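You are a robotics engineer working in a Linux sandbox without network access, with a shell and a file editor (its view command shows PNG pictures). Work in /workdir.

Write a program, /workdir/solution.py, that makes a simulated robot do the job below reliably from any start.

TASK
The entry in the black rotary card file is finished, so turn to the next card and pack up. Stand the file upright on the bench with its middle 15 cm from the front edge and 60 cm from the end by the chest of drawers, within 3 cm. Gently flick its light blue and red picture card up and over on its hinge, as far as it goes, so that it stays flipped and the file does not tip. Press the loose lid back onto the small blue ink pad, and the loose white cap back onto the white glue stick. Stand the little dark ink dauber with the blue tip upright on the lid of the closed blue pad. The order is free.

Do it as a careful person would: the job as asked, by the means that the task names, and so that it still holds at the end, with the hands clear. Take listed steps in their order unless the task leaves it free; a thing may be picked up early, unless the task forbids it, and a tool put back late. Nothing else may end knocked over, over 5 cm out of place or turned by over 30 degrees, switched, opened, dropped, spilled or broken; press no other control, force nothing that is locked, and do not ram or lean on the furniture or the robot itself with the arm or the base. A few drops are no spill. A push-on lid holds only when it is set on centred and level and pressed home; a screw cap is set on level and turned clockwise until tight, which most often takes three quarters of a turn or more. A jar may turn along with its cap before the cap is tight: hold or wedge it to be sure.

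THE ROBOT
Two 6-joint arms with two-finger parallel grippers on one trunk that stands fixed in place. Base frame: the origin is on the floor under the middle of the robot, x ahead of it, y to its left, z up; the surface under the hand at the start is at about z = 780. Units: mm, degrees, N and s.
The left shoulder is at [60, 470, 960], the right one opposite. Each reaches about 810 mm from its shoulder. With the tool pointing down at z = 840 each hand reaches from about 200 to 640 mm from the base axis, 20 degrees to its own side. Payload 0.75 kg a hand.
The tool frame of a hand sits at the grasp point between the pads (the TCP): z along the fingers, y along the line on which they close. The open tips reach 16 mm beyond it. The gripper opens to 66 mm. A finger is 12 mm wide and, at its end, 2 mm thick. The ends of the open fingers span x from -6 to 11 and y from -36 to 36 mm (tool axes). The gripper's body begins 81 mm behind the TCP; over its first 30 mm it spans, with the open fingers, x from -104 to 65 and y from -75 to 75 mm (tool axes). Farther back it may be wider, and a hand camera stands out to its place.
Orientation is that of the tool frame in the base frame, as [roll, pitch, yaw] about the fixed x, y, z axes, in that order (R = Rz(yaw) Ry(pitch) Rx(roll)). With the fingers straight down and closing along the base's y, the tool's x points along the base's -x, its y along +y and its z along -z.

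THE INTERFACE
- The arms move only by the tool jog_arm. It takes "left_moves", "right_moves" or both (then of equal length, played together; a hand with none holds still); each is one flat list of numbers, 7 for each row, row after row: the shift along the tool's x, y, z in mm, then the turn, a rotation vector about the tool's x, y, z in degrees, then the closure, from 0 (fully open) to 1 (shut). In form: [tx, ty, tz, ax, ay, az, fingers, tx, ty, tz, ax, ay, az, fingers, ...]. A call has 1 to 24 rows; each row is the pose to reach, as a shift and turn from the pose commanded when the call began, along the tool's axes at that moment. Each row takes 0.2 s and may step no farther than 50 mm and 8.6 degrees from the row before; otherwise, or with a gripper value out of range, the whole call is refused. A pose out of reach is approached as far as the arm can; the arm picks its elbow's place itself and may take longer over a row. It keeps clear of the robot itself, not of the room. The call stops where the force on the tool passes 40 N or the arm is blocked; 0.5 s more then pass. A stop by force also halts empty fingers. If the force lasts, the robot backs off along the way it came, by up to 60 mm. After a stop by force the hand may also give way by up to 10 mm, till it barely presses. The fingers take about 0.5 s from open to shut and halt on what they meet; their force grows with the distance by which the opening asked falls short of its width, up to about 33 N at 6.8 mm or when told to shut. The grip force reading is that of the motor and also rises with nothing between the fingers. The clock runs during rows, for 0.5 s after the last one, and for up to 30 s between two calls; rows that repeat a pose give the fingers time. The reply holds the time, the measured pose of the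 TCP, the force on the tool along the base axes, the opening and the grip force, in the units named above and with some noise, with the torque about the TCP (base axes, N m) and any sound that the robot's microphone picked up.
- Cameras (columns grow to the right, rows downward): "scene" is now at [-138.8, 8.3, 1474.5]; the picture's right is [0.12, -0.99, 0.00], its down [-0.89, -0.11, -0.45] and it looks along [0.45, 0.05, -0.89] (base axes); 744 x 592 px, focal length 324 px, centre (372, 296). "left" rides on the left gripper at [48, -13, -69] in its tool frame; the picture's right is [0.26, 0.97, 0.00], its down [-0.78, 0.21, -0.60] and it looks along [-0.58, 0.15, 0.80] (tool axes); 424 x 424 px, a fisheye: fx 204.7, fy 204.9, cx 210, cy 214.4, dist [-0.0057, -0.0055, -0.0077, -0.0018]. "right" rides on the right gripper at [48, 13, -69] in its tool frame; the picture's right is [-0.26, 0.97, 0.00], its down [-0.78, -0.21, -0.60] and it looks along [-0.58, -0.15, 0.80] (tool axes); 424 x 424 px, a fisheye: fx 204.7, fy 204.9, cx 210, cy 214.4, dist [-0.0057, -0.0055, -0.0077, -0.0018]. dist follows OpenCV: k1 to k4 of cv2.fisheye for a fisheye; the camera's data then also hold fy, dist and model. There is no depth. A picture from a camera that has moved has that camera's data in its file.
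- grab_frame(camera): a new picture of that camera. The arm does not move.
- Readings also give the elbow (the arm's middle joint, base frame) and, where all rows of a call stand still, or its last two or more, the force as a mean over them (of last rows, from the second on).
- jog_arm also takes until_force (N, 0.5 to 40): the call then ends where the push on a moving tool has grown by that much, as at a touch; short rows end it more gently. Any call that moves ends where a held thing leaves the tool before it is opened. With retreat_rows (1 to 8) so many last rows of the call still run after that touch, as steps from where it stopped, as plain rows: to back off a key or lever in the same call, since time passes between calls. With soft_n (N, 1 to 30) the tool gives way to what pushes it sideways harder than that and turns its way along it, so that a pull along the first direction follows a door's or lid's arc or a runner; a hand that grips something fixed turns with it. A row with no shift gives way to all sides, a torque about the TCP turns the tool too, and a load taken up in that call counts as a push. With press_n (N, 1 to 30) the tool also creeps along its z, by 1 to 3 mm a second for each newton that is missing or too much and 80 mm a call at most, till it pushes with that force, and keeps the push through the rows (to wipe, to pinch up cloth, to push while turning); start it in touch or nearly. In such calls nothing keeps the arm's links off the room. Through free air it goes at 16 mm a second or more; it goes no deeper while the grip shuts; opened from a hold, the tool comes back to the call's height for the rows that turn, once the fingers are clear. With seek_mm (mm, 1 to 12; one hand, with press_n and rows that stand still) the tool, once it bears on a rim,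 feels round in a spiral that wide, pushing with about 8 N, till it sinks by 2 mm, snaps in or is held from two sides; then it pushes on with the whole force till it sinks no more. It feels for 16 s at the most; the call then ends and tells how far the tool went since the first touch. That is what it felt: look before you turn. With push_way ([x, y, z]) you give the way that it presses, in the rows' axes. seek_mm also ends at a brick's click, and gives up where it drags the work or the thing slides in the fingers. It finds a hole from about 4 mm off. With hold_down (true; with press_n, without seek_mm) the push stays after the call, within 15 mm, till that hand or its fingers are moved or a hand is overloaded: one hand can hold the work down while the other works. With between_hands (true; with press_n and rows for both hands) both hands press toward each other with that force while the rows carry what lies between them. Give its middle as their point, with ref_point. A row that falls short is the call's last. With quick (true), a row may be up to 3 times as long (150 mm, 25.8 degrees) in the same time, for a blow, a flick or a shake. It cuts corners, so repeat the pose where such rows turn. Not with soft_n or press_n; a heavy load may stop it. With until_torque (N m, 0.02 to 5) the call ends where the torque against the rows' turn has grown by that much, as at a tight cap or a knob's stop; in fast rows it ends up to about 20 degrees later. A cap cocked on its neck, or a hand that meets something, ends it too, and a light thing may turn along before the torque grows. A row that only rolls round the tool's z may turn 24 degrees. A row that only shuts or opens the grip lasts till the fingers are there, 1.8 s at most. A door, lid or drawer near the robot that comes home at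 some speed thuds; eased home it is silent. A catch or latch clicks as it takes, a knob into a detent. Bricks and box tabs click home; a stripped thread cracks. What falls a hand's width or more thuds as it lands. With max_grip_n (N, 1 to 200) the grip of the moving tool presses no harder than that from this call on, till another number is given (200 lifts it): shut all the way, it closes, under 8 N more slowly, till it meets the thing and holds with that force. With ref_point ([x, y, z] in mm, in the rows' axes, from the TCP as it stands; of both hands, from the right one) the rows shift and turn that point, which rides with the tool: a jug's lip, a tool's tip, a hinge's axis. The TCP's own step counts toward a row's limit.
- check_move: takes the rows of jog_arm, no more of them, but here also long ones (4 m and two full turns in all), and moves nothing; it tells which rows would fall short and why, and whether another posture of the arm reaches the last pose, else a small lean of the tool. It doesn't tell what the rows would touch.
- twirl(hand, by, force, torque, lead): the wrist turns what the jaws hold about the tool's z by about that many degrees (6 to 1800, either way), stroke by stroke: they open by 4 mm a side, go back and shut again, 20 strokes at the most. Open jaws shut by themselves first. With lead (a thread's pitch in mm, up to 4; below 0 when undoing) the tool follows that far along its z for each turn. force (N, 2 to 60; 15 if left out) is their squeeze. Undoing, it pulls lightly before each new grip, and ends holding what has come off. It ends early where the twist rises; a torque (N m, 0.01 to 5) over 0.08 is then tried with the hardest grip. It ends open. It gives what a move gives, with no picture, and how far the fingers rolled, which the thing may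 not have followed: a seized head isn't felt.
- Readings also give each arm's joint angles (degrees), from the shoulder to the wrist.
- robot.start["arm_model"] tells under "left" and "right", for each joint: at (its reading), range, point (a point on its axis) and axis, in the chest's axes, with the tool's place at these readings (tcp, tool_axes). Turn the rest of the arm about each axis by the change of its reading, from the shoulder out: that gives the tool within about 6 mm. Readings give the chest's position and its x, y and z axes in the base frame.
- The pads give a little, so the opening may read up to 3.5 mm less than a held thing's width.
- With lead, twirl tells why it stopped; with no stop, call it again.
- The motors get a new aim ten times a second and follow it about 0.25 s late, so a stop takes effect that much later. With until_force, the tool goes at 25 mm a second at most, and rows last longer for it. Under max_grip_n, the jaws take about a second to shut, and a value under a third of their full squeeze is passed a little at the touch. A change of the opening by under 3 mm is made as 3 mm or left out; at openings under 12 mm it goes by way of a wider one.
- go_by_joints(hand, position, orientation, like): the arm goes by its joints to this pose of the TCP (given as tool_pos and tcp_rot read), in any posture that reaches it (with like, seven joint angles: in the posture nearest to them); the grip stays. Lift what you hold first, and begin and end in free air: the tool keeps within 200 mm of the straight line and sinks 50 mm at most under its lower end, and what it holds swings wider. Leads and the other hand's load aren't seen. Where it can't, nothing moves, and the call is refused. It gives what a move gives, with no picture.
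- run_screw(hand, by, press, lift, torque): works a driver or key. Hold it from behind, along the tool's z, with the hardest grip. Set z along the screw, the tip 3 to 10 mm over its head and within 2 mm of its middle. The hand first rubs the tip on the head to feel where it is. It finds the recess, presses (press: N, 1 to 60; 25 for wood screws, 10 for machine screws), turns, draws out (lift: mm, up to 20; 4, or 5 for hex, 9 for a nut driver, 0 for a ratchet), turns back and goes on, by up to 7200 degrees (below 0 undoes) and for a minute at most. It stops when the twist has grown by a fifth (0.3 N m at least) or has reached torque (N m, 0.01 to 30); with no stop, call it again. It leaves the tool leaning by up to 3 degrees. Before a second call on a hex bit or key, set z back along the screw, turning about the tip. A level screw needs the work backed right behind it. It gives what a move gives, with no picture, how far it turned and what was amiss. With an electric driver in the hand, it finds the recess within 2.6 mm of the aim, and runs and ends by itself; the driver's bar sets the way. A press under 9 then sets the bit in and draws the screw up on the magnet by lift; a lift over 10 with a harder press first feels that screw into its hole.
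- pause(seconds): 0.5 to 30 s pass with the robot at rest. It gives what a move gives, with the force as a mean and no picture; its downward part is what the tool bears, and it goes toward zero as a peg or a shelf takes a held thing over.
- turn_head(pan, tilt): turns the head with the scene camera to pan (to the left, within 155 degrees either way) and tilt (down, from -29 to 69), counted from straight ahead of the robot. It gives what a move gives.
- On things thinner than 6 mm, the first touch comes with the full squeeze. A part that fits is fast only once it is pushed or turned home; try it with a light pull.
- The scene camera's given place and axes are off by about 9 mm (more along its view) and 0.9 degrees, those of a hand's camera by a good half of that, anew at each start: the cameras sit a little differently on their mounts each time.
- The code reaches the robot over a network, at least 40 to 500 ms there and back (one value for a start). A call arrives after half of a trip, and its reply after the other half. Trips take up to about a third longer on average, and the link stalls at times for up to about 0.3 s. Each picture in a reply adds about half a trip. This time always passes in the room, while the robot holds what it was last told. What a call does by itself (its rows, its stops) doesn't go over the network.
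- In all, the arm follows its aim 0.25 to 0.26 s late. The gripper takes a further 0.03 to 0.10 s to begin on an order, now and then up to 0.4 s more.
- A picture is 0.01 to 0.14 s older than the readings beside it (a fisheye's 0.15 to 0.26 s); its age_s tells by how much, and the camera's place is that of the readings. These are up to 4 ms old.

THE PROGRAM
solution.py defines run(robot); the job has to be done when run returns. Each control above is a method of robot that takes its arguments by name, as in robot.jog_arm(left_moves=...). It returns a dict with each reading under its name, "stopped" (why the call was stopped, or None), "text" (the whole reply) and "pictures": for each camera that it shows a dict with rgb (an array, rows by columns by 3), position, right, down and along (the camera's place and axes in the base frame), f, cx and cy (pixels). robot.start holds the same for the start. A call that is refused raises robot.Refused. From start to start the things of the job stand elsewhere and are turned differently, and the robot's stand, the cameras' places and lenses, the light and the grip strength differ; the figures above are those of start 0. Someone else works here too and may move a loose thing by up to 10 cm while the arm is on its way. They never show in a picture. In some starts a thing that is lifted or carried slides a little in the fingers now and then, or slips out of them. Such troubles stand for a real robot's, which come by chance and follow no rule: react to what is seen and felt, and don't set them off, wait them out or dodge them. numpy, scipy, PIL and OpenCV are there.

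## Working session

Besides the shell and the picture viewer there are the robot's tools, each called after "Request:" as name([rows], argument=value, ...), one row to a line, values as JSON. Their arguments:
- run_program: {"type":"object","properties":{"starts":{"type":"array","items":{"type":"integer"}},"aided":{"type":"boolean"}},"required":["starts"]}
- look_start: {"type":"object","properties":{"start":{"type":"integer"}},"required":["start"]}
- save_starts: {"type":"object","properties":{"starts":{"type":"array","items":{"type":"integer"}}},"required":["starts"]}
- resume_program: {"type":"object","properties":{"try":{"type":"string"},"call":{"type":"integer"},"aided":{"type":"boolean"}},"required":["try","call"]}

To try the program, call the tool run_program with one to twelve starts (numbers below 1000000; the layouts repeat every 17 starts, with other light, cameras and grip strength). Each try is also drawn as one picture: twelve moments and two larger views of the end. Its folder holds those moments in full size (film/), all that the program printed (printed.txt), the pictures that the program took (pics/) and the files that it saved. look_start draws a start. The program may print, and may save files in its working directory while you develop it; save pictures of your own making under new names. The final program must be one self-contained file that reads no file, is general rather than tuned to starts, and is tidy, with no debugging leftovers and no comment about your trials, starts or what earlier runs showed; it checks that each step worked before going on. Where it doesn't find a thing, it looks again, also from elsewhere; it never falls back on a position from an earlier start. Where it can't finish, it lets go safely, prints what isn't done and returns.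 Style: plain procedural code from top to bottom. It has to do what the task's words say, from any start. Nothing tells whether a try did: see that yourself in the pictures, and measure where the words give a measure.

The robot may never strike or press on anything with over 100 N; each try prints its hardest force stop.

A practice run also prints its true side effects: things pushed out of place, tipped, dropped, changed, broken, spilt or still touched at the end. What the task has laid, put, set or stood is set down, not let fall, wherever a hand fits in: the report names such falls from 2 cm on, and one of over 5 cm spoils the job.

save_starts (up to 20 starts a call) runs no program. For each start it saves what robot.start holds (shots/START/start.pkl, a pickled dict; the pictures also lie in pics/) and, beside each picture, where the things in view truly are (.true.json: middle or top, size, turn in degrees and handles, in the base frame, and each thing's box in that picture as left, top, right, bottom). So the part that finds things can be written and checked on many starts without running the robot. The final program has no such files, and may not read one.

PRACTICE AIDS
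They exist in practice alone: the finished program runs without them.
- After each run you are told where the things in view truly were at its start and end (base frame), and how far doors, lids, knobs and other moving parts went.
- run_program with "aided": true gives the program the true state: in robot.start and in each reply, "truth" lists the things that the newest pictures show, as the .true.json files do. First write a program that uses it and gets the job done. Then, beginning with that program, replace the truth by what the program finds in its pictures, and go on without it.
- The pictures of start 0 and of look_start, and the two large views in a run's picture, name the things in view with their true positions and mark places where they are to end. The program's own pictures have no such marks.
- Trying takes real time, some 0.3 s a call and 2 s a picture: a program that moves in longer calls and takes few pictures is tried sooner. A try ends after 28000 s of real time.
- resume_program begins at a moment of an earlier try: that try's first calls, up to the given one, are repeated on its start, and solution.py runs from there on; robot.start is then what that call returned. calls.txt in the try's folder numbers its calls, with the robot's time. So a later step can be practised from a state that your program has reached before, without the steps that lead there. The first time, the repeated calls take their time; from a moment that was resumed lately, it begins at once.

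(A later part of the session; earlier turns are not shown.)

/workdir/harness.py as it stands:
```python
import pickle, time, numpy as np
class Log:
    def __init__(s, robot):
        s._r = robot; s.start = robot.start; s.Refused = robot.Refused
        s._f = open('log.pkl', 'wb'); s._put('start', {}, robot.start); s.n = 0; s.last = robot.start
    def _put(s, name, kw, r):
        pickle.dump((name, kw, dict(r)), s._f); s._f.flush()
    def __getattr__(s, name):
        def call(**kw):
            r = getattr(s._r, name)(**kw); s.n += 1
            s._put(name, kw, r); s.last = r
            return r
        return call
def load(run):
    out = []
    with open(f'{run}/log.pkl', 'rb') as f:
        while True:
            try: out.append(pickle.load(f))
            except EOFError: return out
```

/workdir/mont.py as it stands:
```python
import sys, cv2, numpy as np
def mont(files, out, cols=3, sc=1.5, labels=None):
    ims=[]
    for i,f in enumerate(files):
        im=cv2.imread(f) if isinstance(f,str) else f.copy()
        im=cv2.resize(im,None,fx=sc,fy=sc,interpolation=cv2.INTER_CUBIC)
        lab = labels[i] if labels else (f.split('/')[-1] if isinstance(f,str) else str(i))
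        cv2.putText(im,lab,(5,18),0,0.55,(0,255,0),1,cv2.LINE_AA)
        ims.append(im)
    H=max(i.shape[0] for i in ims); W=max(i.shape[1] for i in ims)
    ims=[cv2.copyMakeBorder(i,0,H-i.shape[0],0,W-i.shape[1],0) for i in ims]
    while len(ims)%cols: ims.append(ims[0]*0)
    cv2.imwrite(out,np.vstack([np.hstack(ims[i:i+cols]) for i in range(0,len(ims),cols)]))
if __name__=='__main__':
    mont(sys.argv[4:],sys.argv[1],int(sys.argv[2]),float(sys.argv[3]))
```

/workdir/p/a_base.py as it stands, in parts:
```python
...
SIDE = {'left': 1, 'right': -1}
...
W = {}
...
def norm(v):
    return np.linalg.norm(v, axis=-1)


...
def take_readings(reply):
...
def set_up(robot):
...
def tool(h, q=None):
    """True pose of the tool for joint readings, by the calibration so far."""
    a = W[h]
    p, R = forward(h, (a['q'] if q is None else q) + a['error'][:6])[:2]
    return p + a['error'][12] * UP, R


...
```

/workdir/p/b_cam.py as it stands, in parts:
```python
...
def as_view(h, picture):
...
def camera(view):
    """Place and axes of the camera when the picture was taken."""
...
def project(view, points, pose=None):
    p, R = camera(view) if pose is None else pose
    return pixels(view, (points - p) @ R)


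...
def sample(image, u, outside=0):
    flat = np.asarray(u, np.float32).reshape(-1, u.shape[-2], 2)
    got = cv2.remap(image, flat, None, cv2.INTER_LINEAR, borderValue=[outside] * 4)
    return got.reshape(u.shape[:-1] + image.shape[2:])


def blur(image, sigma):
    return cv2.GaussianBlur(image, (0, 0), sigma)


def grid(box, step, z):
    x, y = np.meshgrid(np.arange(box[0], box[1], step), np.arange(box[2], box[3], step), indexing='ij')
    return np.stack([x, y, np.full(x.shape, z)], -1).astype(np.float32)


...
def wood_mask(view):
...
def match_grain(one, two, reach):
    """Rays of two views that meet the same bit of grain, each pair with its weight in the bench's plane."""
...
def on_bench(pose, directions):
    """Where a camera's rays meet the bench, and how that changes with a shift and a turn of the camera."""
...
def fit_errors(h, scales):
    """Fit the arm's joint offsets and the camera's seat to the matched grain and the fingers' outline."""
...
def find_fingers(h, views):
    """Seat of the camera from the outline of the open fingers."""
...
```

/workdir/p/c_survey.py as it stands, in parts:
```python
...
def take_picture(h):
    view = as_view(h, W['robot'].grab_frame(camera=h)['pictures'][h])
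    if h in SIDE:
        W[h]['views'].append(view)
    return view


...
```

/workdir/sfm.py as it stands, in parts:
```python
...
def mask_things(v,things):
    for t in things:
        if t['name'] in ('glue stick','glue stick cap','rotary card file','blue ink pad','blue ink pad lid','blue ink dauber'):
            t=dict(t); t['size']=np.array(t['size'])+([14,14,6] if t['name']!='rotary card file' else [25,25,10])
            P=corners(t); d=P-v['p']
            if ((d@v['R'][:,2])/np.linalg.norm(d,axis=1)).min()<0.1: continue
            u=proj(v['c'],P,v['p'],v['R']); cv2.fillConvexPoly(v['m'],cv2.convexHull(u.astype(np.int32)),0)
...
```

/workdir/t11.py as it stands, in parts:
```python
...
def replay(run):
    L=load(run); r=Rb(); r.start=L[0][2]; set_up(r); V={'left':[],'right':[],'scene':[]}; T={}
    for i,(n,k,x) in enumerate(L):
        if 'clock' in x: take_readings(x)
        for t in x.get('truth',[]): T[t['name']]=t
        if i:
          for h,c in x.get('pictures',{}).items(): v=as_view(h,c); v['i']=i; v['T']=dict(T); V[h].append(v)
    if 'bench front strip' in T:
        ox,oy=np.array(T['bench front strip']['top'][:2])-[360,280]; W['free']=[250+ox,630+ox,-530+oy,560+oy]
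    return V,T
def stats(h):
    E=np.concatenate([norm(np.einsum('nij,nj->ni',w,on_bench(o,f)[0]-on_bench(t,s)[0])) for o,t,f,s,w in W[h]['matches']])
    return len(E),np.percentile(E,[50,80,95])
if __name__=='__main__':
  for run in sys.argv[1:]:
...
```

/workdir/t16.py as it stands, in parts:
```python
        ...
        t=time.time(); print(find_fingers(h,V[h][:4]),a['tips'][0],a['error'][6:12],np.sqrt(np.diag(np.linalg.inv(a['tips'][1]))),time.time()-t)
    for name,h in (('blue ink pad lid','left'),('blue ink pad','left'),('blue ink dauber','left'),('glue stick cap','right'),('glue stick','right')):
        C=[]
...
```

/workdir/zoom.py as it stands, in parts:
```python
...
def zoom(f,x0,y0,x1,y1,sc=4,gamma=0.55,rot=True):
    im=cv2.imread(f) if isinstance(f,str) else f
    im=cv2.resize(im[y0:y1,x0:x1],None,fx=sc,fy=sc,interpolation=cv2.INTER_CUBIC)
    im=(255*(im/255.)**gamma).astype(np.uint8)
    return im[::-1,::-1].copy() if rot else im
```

View /workdir/v/a.png

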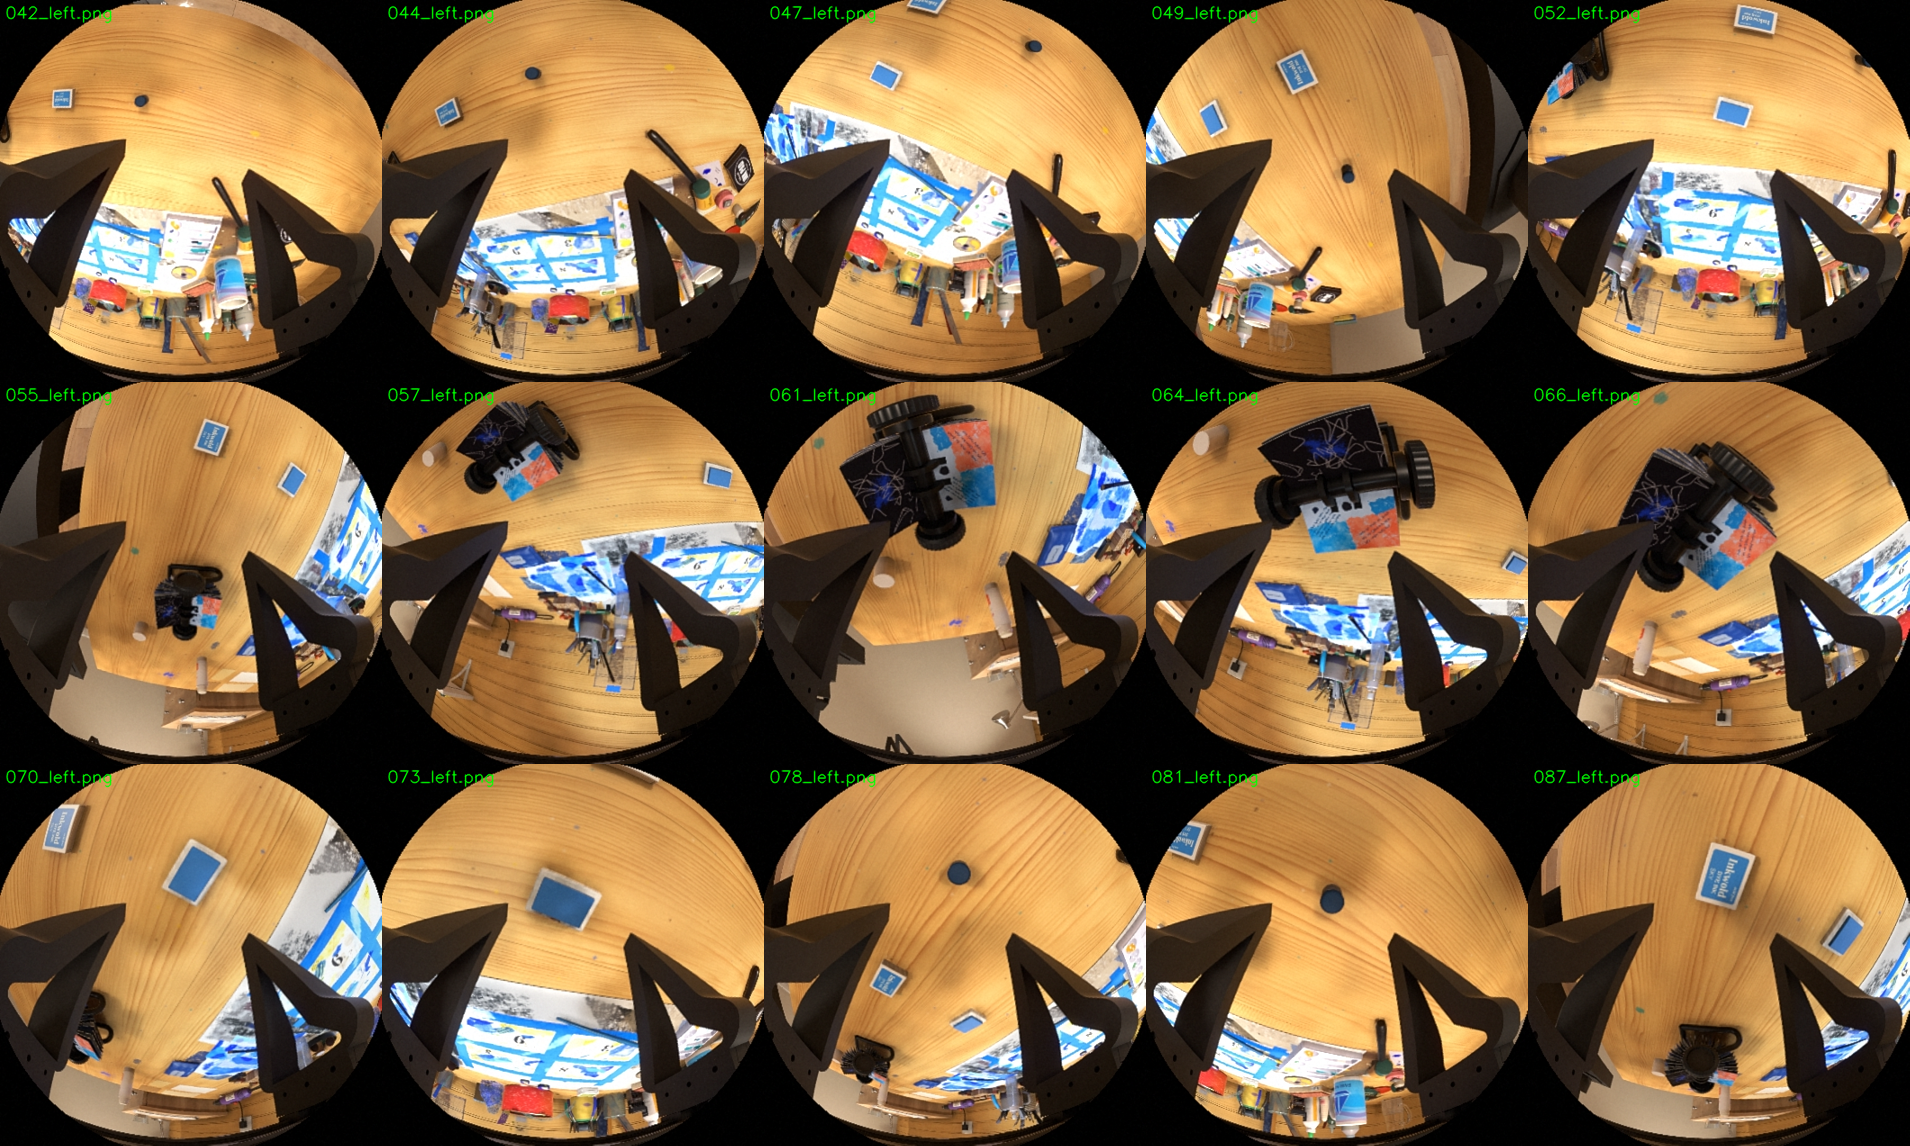

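```bash
cd /workdir; cat > t18.py <<'E'
exec(open('t11.py').read().split("def stats")[0])
import pickle
def stats(h):
    E=np.concatenate([norm(np.einsum('nij,nj->ni',w,on_bench(camera(o),f)[0]-on_bench(camera(t),s)[0])) for o,t,f,s,w in W[h]['matches']])
    return len(E),np.percentile(E,[50,80,95])
def calib(h,use):
    a=W[h]; n=len(use)
    ok=find_fingers(h,use)
    if ok: a['error'][6:12]=a['tips'][0]*[1,1,1,1,1,1]
    for reach,scales in ((12,[30,15,8,4,3,2]),(8,[8,4,3,2]),(3,[3,2,2])):
        a['matches']=[m for i in range(n) for j in range(max(0,i-(1 if reach>10 else 3)),i) if (m:=match_grain(use[i],use[j],reach))]
        fit_errors(h,scales)
    return ok
if __name__=='__main__':
  for run in sys.argv[1:]:
    V,T=replay(run); out={}
    for h in SIDE:
        a=W[h]; t=time.time(); ok=calib(h,V[h][:7])
        print(run[-7:],h[0],int(ok),a['error'],*stats(h),round(time.time()-t,1)); e=a['error'].copy()
        pr=[tool(h,v['q'])[0] for v in V[h][7:]]
        vs=V[h]; a['matches']+=[m for i in range(7,len(vs)) for j in (i-1,i-2,3,5) if j<i and (m:=match_grain(vs[i],vs[j],4))]
        fit_errors(h,[4,3,2,2])
        d=np.array([tool(h,v['q'])[0] for v in V[h][7:]])-pr
        print('          ',' ',a['error'],*stats(h),np.abs(d).max(0))
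        out[h]=(e,a['error'].copy(),a['tips'],[v['slip'] for v in vs])
    pickle.dump(out,open(run+'/cal.pkl','wb'))
E
(python t18.py runs/007_start{17,18,19,20,21,22} > a.txt &  python t18.py runs/007_start{23,24,25,26,27,28} > b.txt; wait); cat a.txt b.txt
```

```text
start17 l 1 [-0.02  0.29 -0.58 -1.30  2.38  3.48 -2.74  1.54 -0.43 -0.60 -0.15 -0.30 -0.21] 876 [ 0.21  0.45  0.94] 4.2
             [-0.03  0.61 -0.38 -1.42  2.08  3.55 -2.58  1.44 -0.58 -0.63 -0.26 -0.33  1.97] 1881 [ 0.26  0.64  1.96] [ 1.03  0.48  2.35]
start17 r 1 [ 0.00  0.45 -0.58 -3.89  0.56 -0.39  3.26  2.73 -6.02 -0.21 -0.18  0.09  0.09] 858 [ 0.22  0.46  0.91] 4.5
             [-0.02  0.51 -0.02 -4.01 -0.07 -0.21  3.23  2.76 -6.24 -0.22 -0.13  0.11  2.49] 1747 [ 0.25  0.49  0.95] [ 0.67  1.14  1.02]
start18 l 1 [ 0.02 -0.02 -0.58  3.03 -1.15 -1.63  4.46  1.48 -5.48 -0.15 -0.36 -0.57 -3.60] 891 [ 0.27  0.53  1.21] 5.2
             [ 0.06  0.29 -0.86  3.10 -0.94 -1.70  4.50  1.69 -5.52 -0.08 -0.37 -0.49 -2.87] 1814 [ 0.27  0.55  1.07] [ 0.74  0.56  1.00]
start18 r 1 [-0.00 -0.19  0.48 -0.43  0.81  3.19  0.96 -3.53 -0.81  0.15 -0.00 -0.47  0.10] 890 [ 0.21  0.42  0.83] 4.3
             [ 0.01 -0.16  0.23 -0.43  1.07  3.19  0.95 -3.60 -0.76  0.13 -0.00 -0.50 -0.64] 1900 [ 0.22  0.47  0.91] [ 0.21  0.37  0.24]
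start19 l 1 [-0.02 -0.18  0.11  0.39 -1.55  0.29  7.36 -5.58 -3.78  0.01  0.02  0.50 -1.30] 1065 [ 0.19  0.41  0.86] 3.8
             [ 0.02  0.03 -0.35  0.42 -1.20  0.30  7.41 -5.43 -3.72  0.04 -0.01  0.56 -1.53] 2105 [ 0.20  0.40  0.76] [ 1.43  0.67  0.42]
start19 r 1 [-0.01  0.40 -0.70 -3.11 -0.45  1.42  1.55  1.34 -7.64 -0.16 -0.39 -0.62 -0.03] 717 [ 0.30  0.65  1.22] 3.4
             [-0.05  0.11 -0.43 -3.07 -0.52  1.45  1.55  1.38 -7.63 -0.16 -0.40 -0.60 -1.41] 2058 [ 0.27  0.60  1.25] [ 0.66  0.75  0.49]
start20 l 1 [ 0.00  0.28 -0.02  2.41  0.57 -1.54  0.09 -3.63  8.43 -0.55 -0.66 -0.37  2.40] 915 [ 0.24  0.48  0.83] 4.3
             [ 0.03  0.37 -0.27  2.47  0.88 -1.66  0.15 -3.51  8.33 -0.51 -0.66 -0.31  0.88] 1731 [ 0.27  0.53  0.96] [ 0.50  0.58  1.29]
start20 r 1 [ 0.03  0.47 -0.60  0.01  1.72  4.72  3.17  0.66 -1.40  0.17 -0.25  0.34  1.02] 1091 [ 0.23  0.50  0.97] 3.7
             [-0.03  0.42 -0.14 -0.05  1.13  4.72  3.12  0.82 -1.57  0.19 -0.20  0.41  2.60] 2478 [ 0.25  0.51  0.97] [ 0.41  0.68  0.41]
start21 l 1 [-0.03 -0.02 -0.37 -2.75 -3.57 -0.39  0.74  3.55  2.81  0.15 -0.11  0.02 -1.71] 824 [ 0.24  0.52  1.11] 3.5
             [-0.06  0.13 -0.53 -2.70 -3.43 -0.45  0.74  3.66  2.79  0.20 -0.09  0.06 -1.35] 1649 [ 0.25  0.51  0.91] [ 0.30  0.23  0.49]
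start21 r 1 [ 0.00  0.50 -0.31 -3.66  0.53 -3.36 -4.99 -1.29 -1.73  0.11 -0.32 -0.28  1.79] 601 [ 0.28  0.59  0.99] 2.7
             [-0.03  0.32 -0.09 -3.66  0.50 -3.27 -4.96 -1.31 -1.89  0.09 -0.30 -0.29  0.98] 1715 [ 0.25  0.50  0.95] [ 0.41  0.78  0.38]
start22 l 1 [-0.00 -0.56  0.17 -6.77  0.68  0.22  7.71  1.28 -2.21  0.02 -0.82 -0.34 -2.35] 1133 [ 0.17  0.41  0.77] 4.3
             [ 0.00 -0.37  0.02 -6.74  0.68  0.22  7.73  1.36 -2.18  0.04 -0.83 -0.31 -1.52] 1980 [ 0.20  0.43  0.75] [ 0.55  0.17  0.40]
start22 r 1 [-0.00  0.18 -0.59  0.17 -0.26 -2.87 -3.82  1.46  3.19  0.10  0.12 -0.20 -1.20] 806 [ 0.18  0.39  0.71] 4.8
             [ 0.03  0.02 -0.21  0.24 -0.56 -2.88 -3.83  1.57  3.09  0.13  0.14 -0.16 -0.93] 1799 [ 0.17  0.36  0.71] [ 0.82  0.40  0.33]
start23 l 1 [-0.01 -0.52  0.08  0.52  1.41 -2.38  0.23 -0.66 -2.28 -0.23 -0.10  0.23 -3.51] 1047 [ 0.20  0.44  0.92] 5.8Traceback (most recent call last):
  File "/workdir/t18.py", line 24, in <module>
    print('          ',' ',a['error'],*stats(h),np.abs(d).max(0))
                                                ~~~~~~~~~~~~~^^^
    return umr_maximum(a, axis, None, out, keepdims, initial, where)
ValueError: zero-size array to reduction operation maximum which has no identity
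```

```bash
cd /workdir; sed -i 's/np.abs(d).max(0))/np.abs(d).max(0) if len(d) else "")/' t18.py; python t18.py runs/007_start{23,24,25} > a.txt &  python t18.py runs/007_start{26,27,28} > b.txt; wait; cat a.txt b.txt | cut -c1-170 | grep start; ls runs/003_start10/pics | grep png | tr '\n' ' '; cat zoom.py
```

```text
start23 l 1 [-0.01 -0.52  0.08  0.52  1.41 -2.38  0.23 -0.66 -2.28 -0.23 -0.10  0.23 -3.51] 1047 [ 0.20  0.44  0.92] 5.2
start23 r 1 [-0.03  0.48 -0.80 -3.46  1.48 -4.54 -3.25  4.90 -1.68  0.03 -0.49 -0.48 -0.48] 555 [ 0.26  0.58  1.09] 4.1
start24 l 1 [ 0.00 -0.38 -0.17  1.87  0.92 -3.18  2.55  0.98 -4.48 -0.08 -0.47  0.33 -4.26] 786 [ 0.22  0.48  0.95] 4.9
start24 r 1 [ 0.00  1.00 -0.62 -0.91 -1.01 -2.76  5.39 -3.66 -3.32  0.34  0.05  0.24  5.19] 918 [ 0.27  0.55  1.17] 4.6
start25 l 1 [ 0.02 -0.27  0.03  0.12  0.13 -3.91  0.99 -4.55 -3.74 -0.11 -0.39  0.26 -2.11] 881 [ 0.24  0.46  0.84] 3.8
start25 r 1 [-0.00  0.27 -0.62  1.02  0.87 -0.89  5.02  0.98 -2.43  0.24  0.67  0.23  0.12] 738 [ 0.31  0.67  1.27] 3.2
start26 l 1 [ 0.00  0.10  0.10  2.28 -1.23  1.74 -3.32  1.17  1.20 -0.21 -0.41  0.01  1.10] 738 [ 0.21  0.43  0.91] 4.5
start26 r 1 [ 0.00  0.50 -0.33 -0.02  0.73 -3.92 -4.24  0.91  0.21 -0.43  0.07 -0.21  2.22] 837 [ 0.25  0.58  1.18] 3.0
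start27 l 1 [-0.03 -0.25  0.17  1.86  0.59 -0.03  0.01  0.04 -2.88 -0.07 -0.33 -0.01 -2.36] 719 [ 0.20  0.48  0.90] 3.4
start27 r 1 [ 0.01  0.18 -1.05  2.01  4.00 -2.34 -2.21  5.93 -3.02 -0.47 -0.47 -0.51 -3.22] 899 [ 0.30  0.62  1.16] 3.8
start28 l 1 [ 0.01 -0.11 -0.40 -0.81 -0.71 -1.86 -8.04  7.59  9.71 -0.15 -0.14 -0.33 -1.94] 755 [ 0.30  0.58  1.02] 3.6
start28 r 1 [-0.00  0.43 -0.79 -0.81  1.04  2.32  3.43  1.11  0.55  0.03  0.01  0.00 -0.64] 592 [ 0.33  0.71  1.23] 4.3
000_left.png 000_right.png 000_scene.png 005_scene.png 007_left.png 009_left.png 012_left.png 014_left.png 016_left.png 018_left.png 020_left.png 023_left.png 025_left.png 027_left.png 029_left.png 033_left.png 036_left.png 038_left.png 040_left.png 042_left.png 045_left.png import cv2, numpy as np
def zoom(f,x0,y0,x1,y1,sc=4,gamma=0.55,rot=True):
    im=cv2.imread(f) if isinstance(f,str) else f
    im=cv2.resize(im[y0:y1,x0:x1],None,fx=sc,fy=sc,interpolation=cv2.INTER_CUBIC)
    im=(255*(im/255.)**gamma).astype(np.uint8)
    return im[::-1,::-1].copy() if rot else im
```

```bash
cd /workdir; python -c "
from zoom import zoom
from mont import mont
import glob
fs=sorted(glob.glob('runs/003_start10/pics/*left.png'))[1:]
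mont([zoom(f,60,0,364,304,1.3,0.5) for f in fs[:16]],'v/a.png',5,1,[f[-12:] for f in fs[:16]])"
```

```text
(no output)
```

View /workdir/v/a.png

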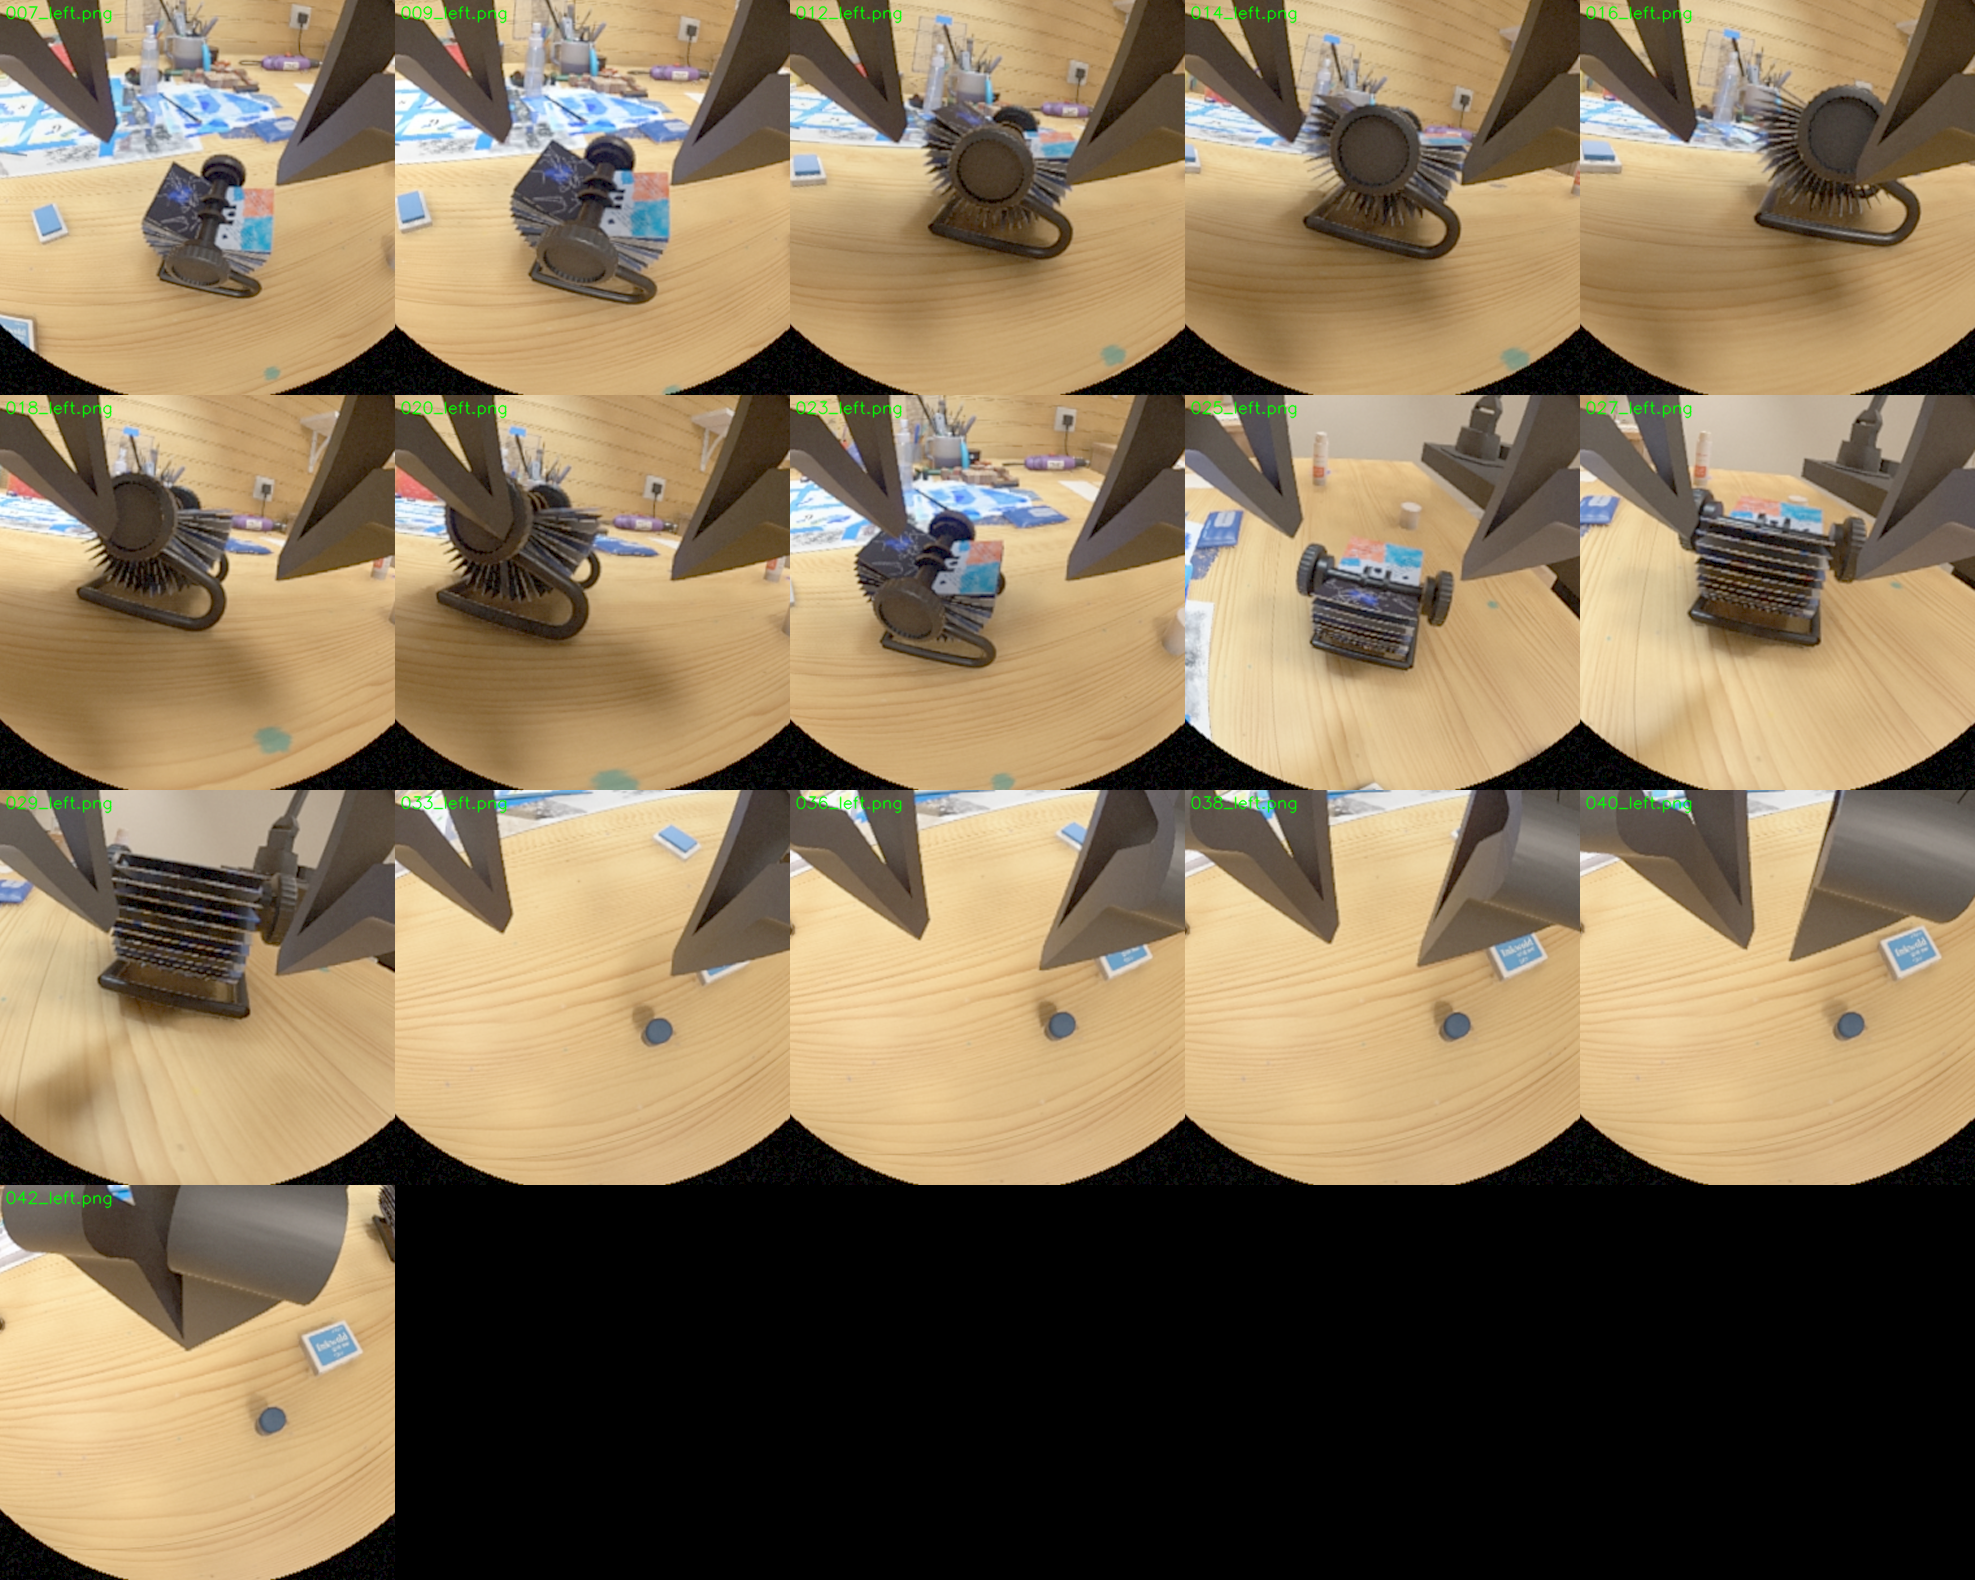

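```bash
cd /workdir; cat > dv.py <<'E'
import glob,pickle,time,sys
for f in sorted(glob.glob('/workdir/p/*.py')): exec(open(f).read())
from harness import load
from mont import mont
np.set_printoptions(precision=2, suppress=True, linewidth=200,floatmode='fixed',sign=' ')
class Rb: pass
NAMES={'file':'rotary card file','pad':'blue ink pad','lid':'blue ink pad lid','dauber':'blue ink dauber','stick':'glue stick','cap':'glue stick cap'}
def replay(run,cal=True):
    L=load(run); r=Rb(); r.start=L[0][2]; set_up(r); V={'left':[],'right':[],'scene':[]}; T={}
    for i,(n,k,x) in enumerate(L):
        if 'clock' in x: take_readings(x)
        for t in x.get('truth',[]): T[t['name']]=t
        if i:
          for h,c in x.get('pictures',{}).items(): v=as_view(h,c); v['i']=i; v['T']=dict(T); V[h].append(v)
    if 'bench front strip' in T:
        ox,oy=np.array(T['bench front strip']['top'][:2])-[360,280]; W['free']=[250+ox,630+ox,-530+oy,560+oy]; W['o']=ox,oy
    if cal:
        C=pickle.load(open(run+'/cal.pkl','rb'))
        for h in SIDE:
            W[h]['error']=C[h][1]; W[h]['tips']=C[h][2]
            for v,s in zip(V[h],C[h][3]): v['slip']=s
    return V,T
def ortho(v,c,z,half,step=0.5,yaw=0,img=None):
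    g=grid([-half,half,-half,half],step,0)@rz(yaw).T+np.r_[c[:2],z]
    return sample(v['rgb'] if img is None else img,project(v,g))[::-1,::-1]
E
cat > t19.py <<'E'
exec(open('dv.py').read())
ims=[]
for s in range(17,29):
    V,T=replay(f'runs/007_start{s}')
    for n,h,z in (('lid','left',11),('pad','left',13),('dauber','left',26),('cap','right',34),('stick','right',106),('file','left',66)):
        t=T[NAMES[n]]; c=np.array(t['centre'])
        vs=[v for v in V[h]]; 
        def cost(v):
            p,R=camera(v); d=np.r_[c[:2],BENCH+z]-p; u=project(v,np.r_[c[:2],BENCH+z][None])[0]
            return norm(d)+(1000 if u[1]>170 or u[1]<30 else 0)
        v=min(vs,key=cost); half=40 if n!='file' else 80
        ims.append(ortho(v,np.array(v['T'][NAMES[n]]['centre']),BENCH+z,half,half/80,t['yaw'] if n in('lid','pad','file') else 0)[...,::-1])
mont(ims,'v/a.png',12,1,[str(17+i//6) if i%6==0 else '' for i in range(len(ims))])
E
python t19.py
```

```text
(no output)
```

View /workdir/v/a.png

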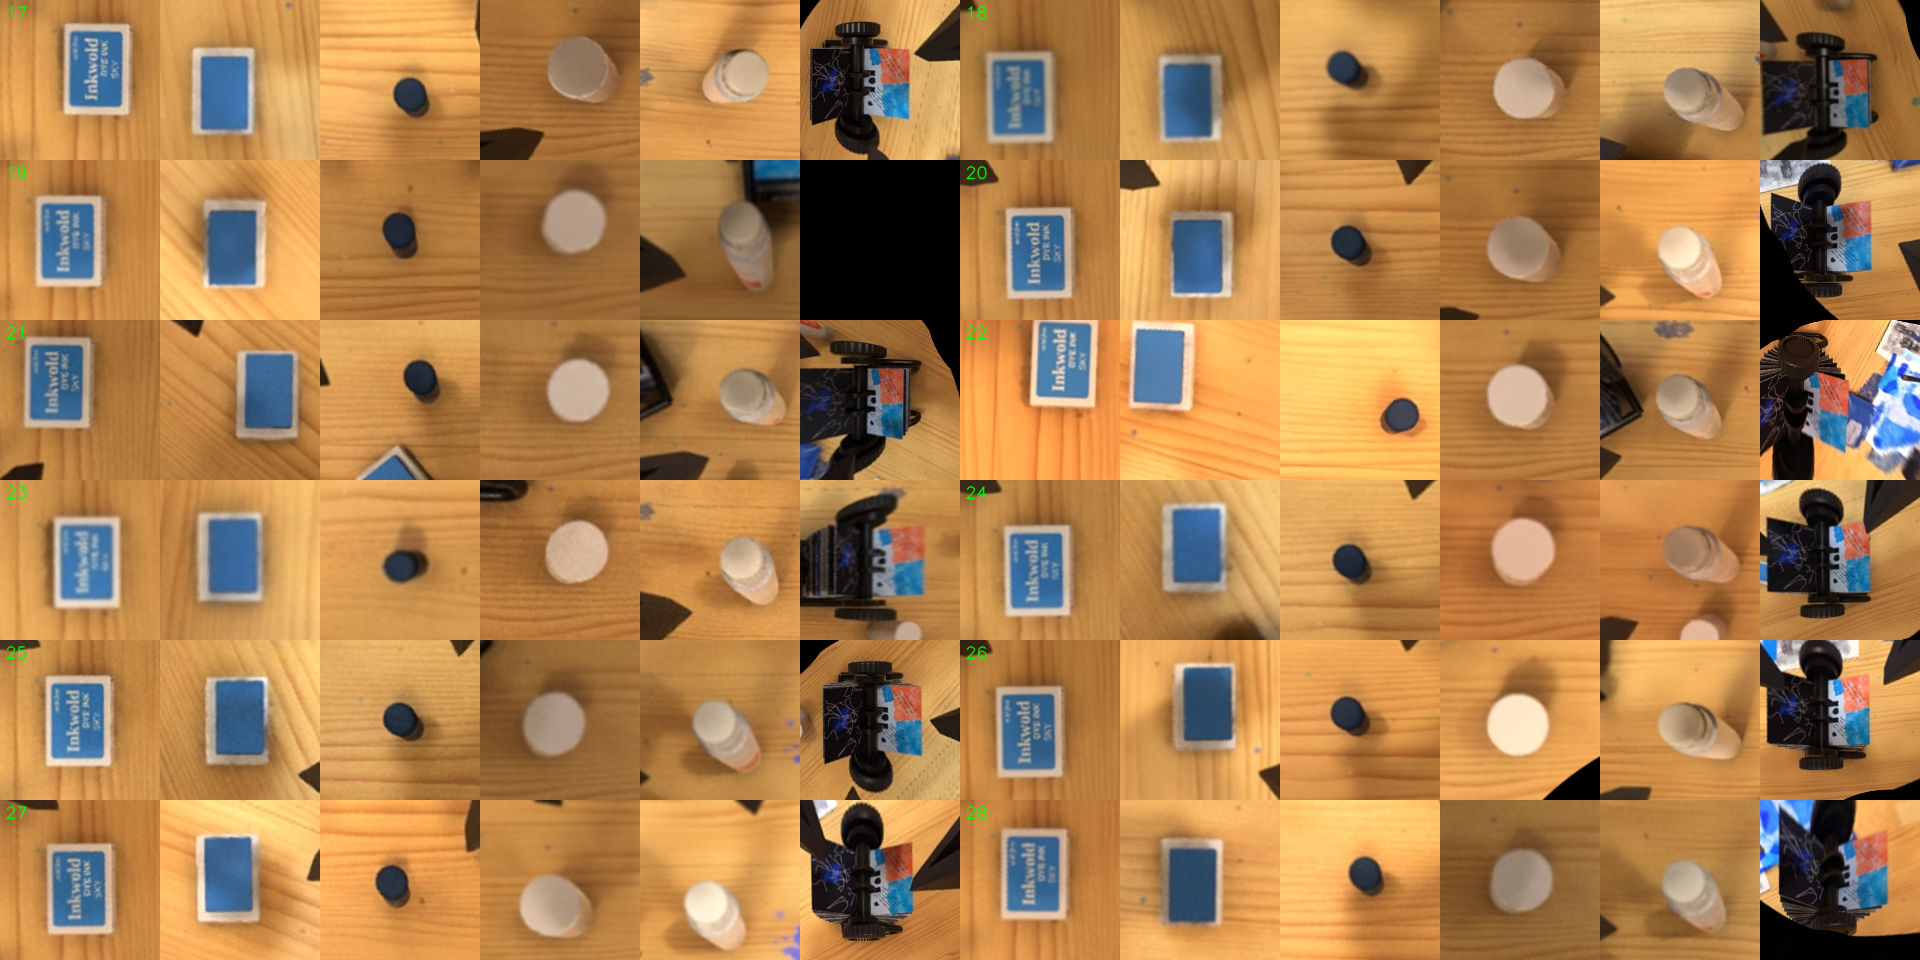

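```bash
cd /workdir; cat > t20.py <<'E'
exec(open('dv.py').read())
ims=[];lab=[]
for s in (17,19,22,24):
    V,T=replay(f'runs/007_start{s}')
    for v in (V['scene'][0],V['right'][0],V['right'][1],V['right'][3]):
        if v['hand']=='scene': g=grid([100,900,-750,750],2.5,BENCH)
        else: g=grid([100,700,-750,-100],2,BENCH)
        ims.append(np.ascontiguousarray(sample(v['rgb'],project(v,g))[::-1,::-1,::-1])); lab.append(f"{s} {W['o']}")
rows=[np.hstack([cv2.copyMakeBorder(i,0,320-i.shape[0],0,4,0) for i in ims[k:k+4]]) for k in range(0,16,4)]
cv2.imwrite('v/a.png',np.vstack(rows)); print(lab[::4])
E
python t20.py
```

```text
['17 (np.float64(0.0), np.float64(0.0))', '19 (np.float64(0.0), np.float64(0.0))', '22 (np.float64(50.0), np.float64(0.0))', '24 (np.float64(0.0), np.float64(50.0))']
```

View /workdir/v/a.png

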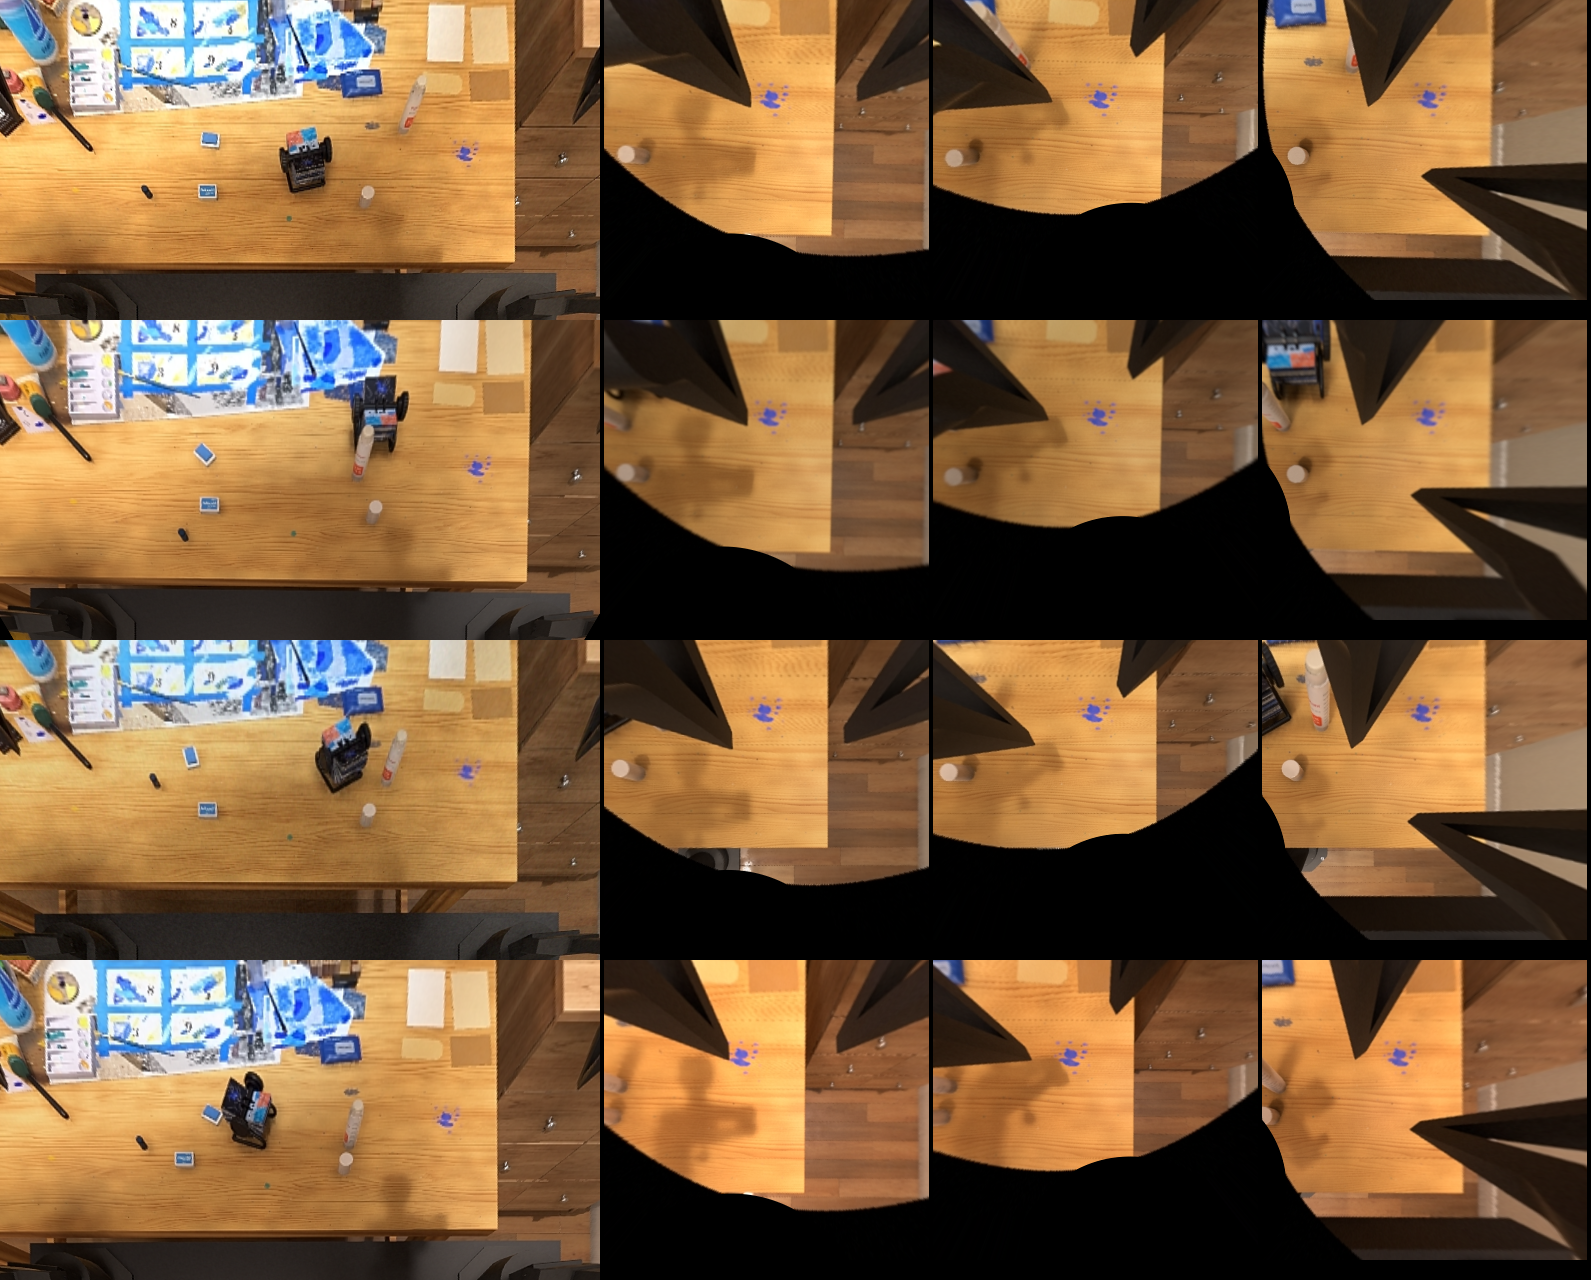

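```bash
cd /workdir; cat > t21.py <<'E'
exec(open('dv.py').read())
# colour statistics of things relative to wood
def feats(v):
    rgb=blur(v['rgb'].astype(np.float32),0.6)+3; L=np.log(rgb); m=wood_mask(v)>0
    L=L-np.median(L[m],0)
    return np.stack([L[...,2]-L[...,0],L[...,1],L[...,0]-L[...,1]],-1)
ims=[]
for s,h,k in ((17,'left',4),(22,'left',5),(22,'scene',0),(19,'right',4),(26,'right',7),(28,'right',5)):
    V,T=replay(f'runs/007_start{s}'); v=V[h][k]; F=feats(v)
    crop=(lambda a:a[100:524,160:584]) if h=='scene' else (lambda a:a)
    ims.append(crop(v['rgb'])[...,::-1])
    for c,(lo,hi) in enumerate(((-0.5,2.0),(-2,0.5),(-0.5,0.5))):
        ims.append(crop(cv2.applyColorMap(np.clip((F[...,c]-lo)/(hi-lo)*255,0,255).astype(np.uint8),cv2.COLORMAP_TURBO)))
ims=[ims[4*j+i] for i in range(4) for j in range(6)]
mont(ims,'v/a.png',6,0.75,['']*24)
E
python t21.py
```

```text
(no output)
```

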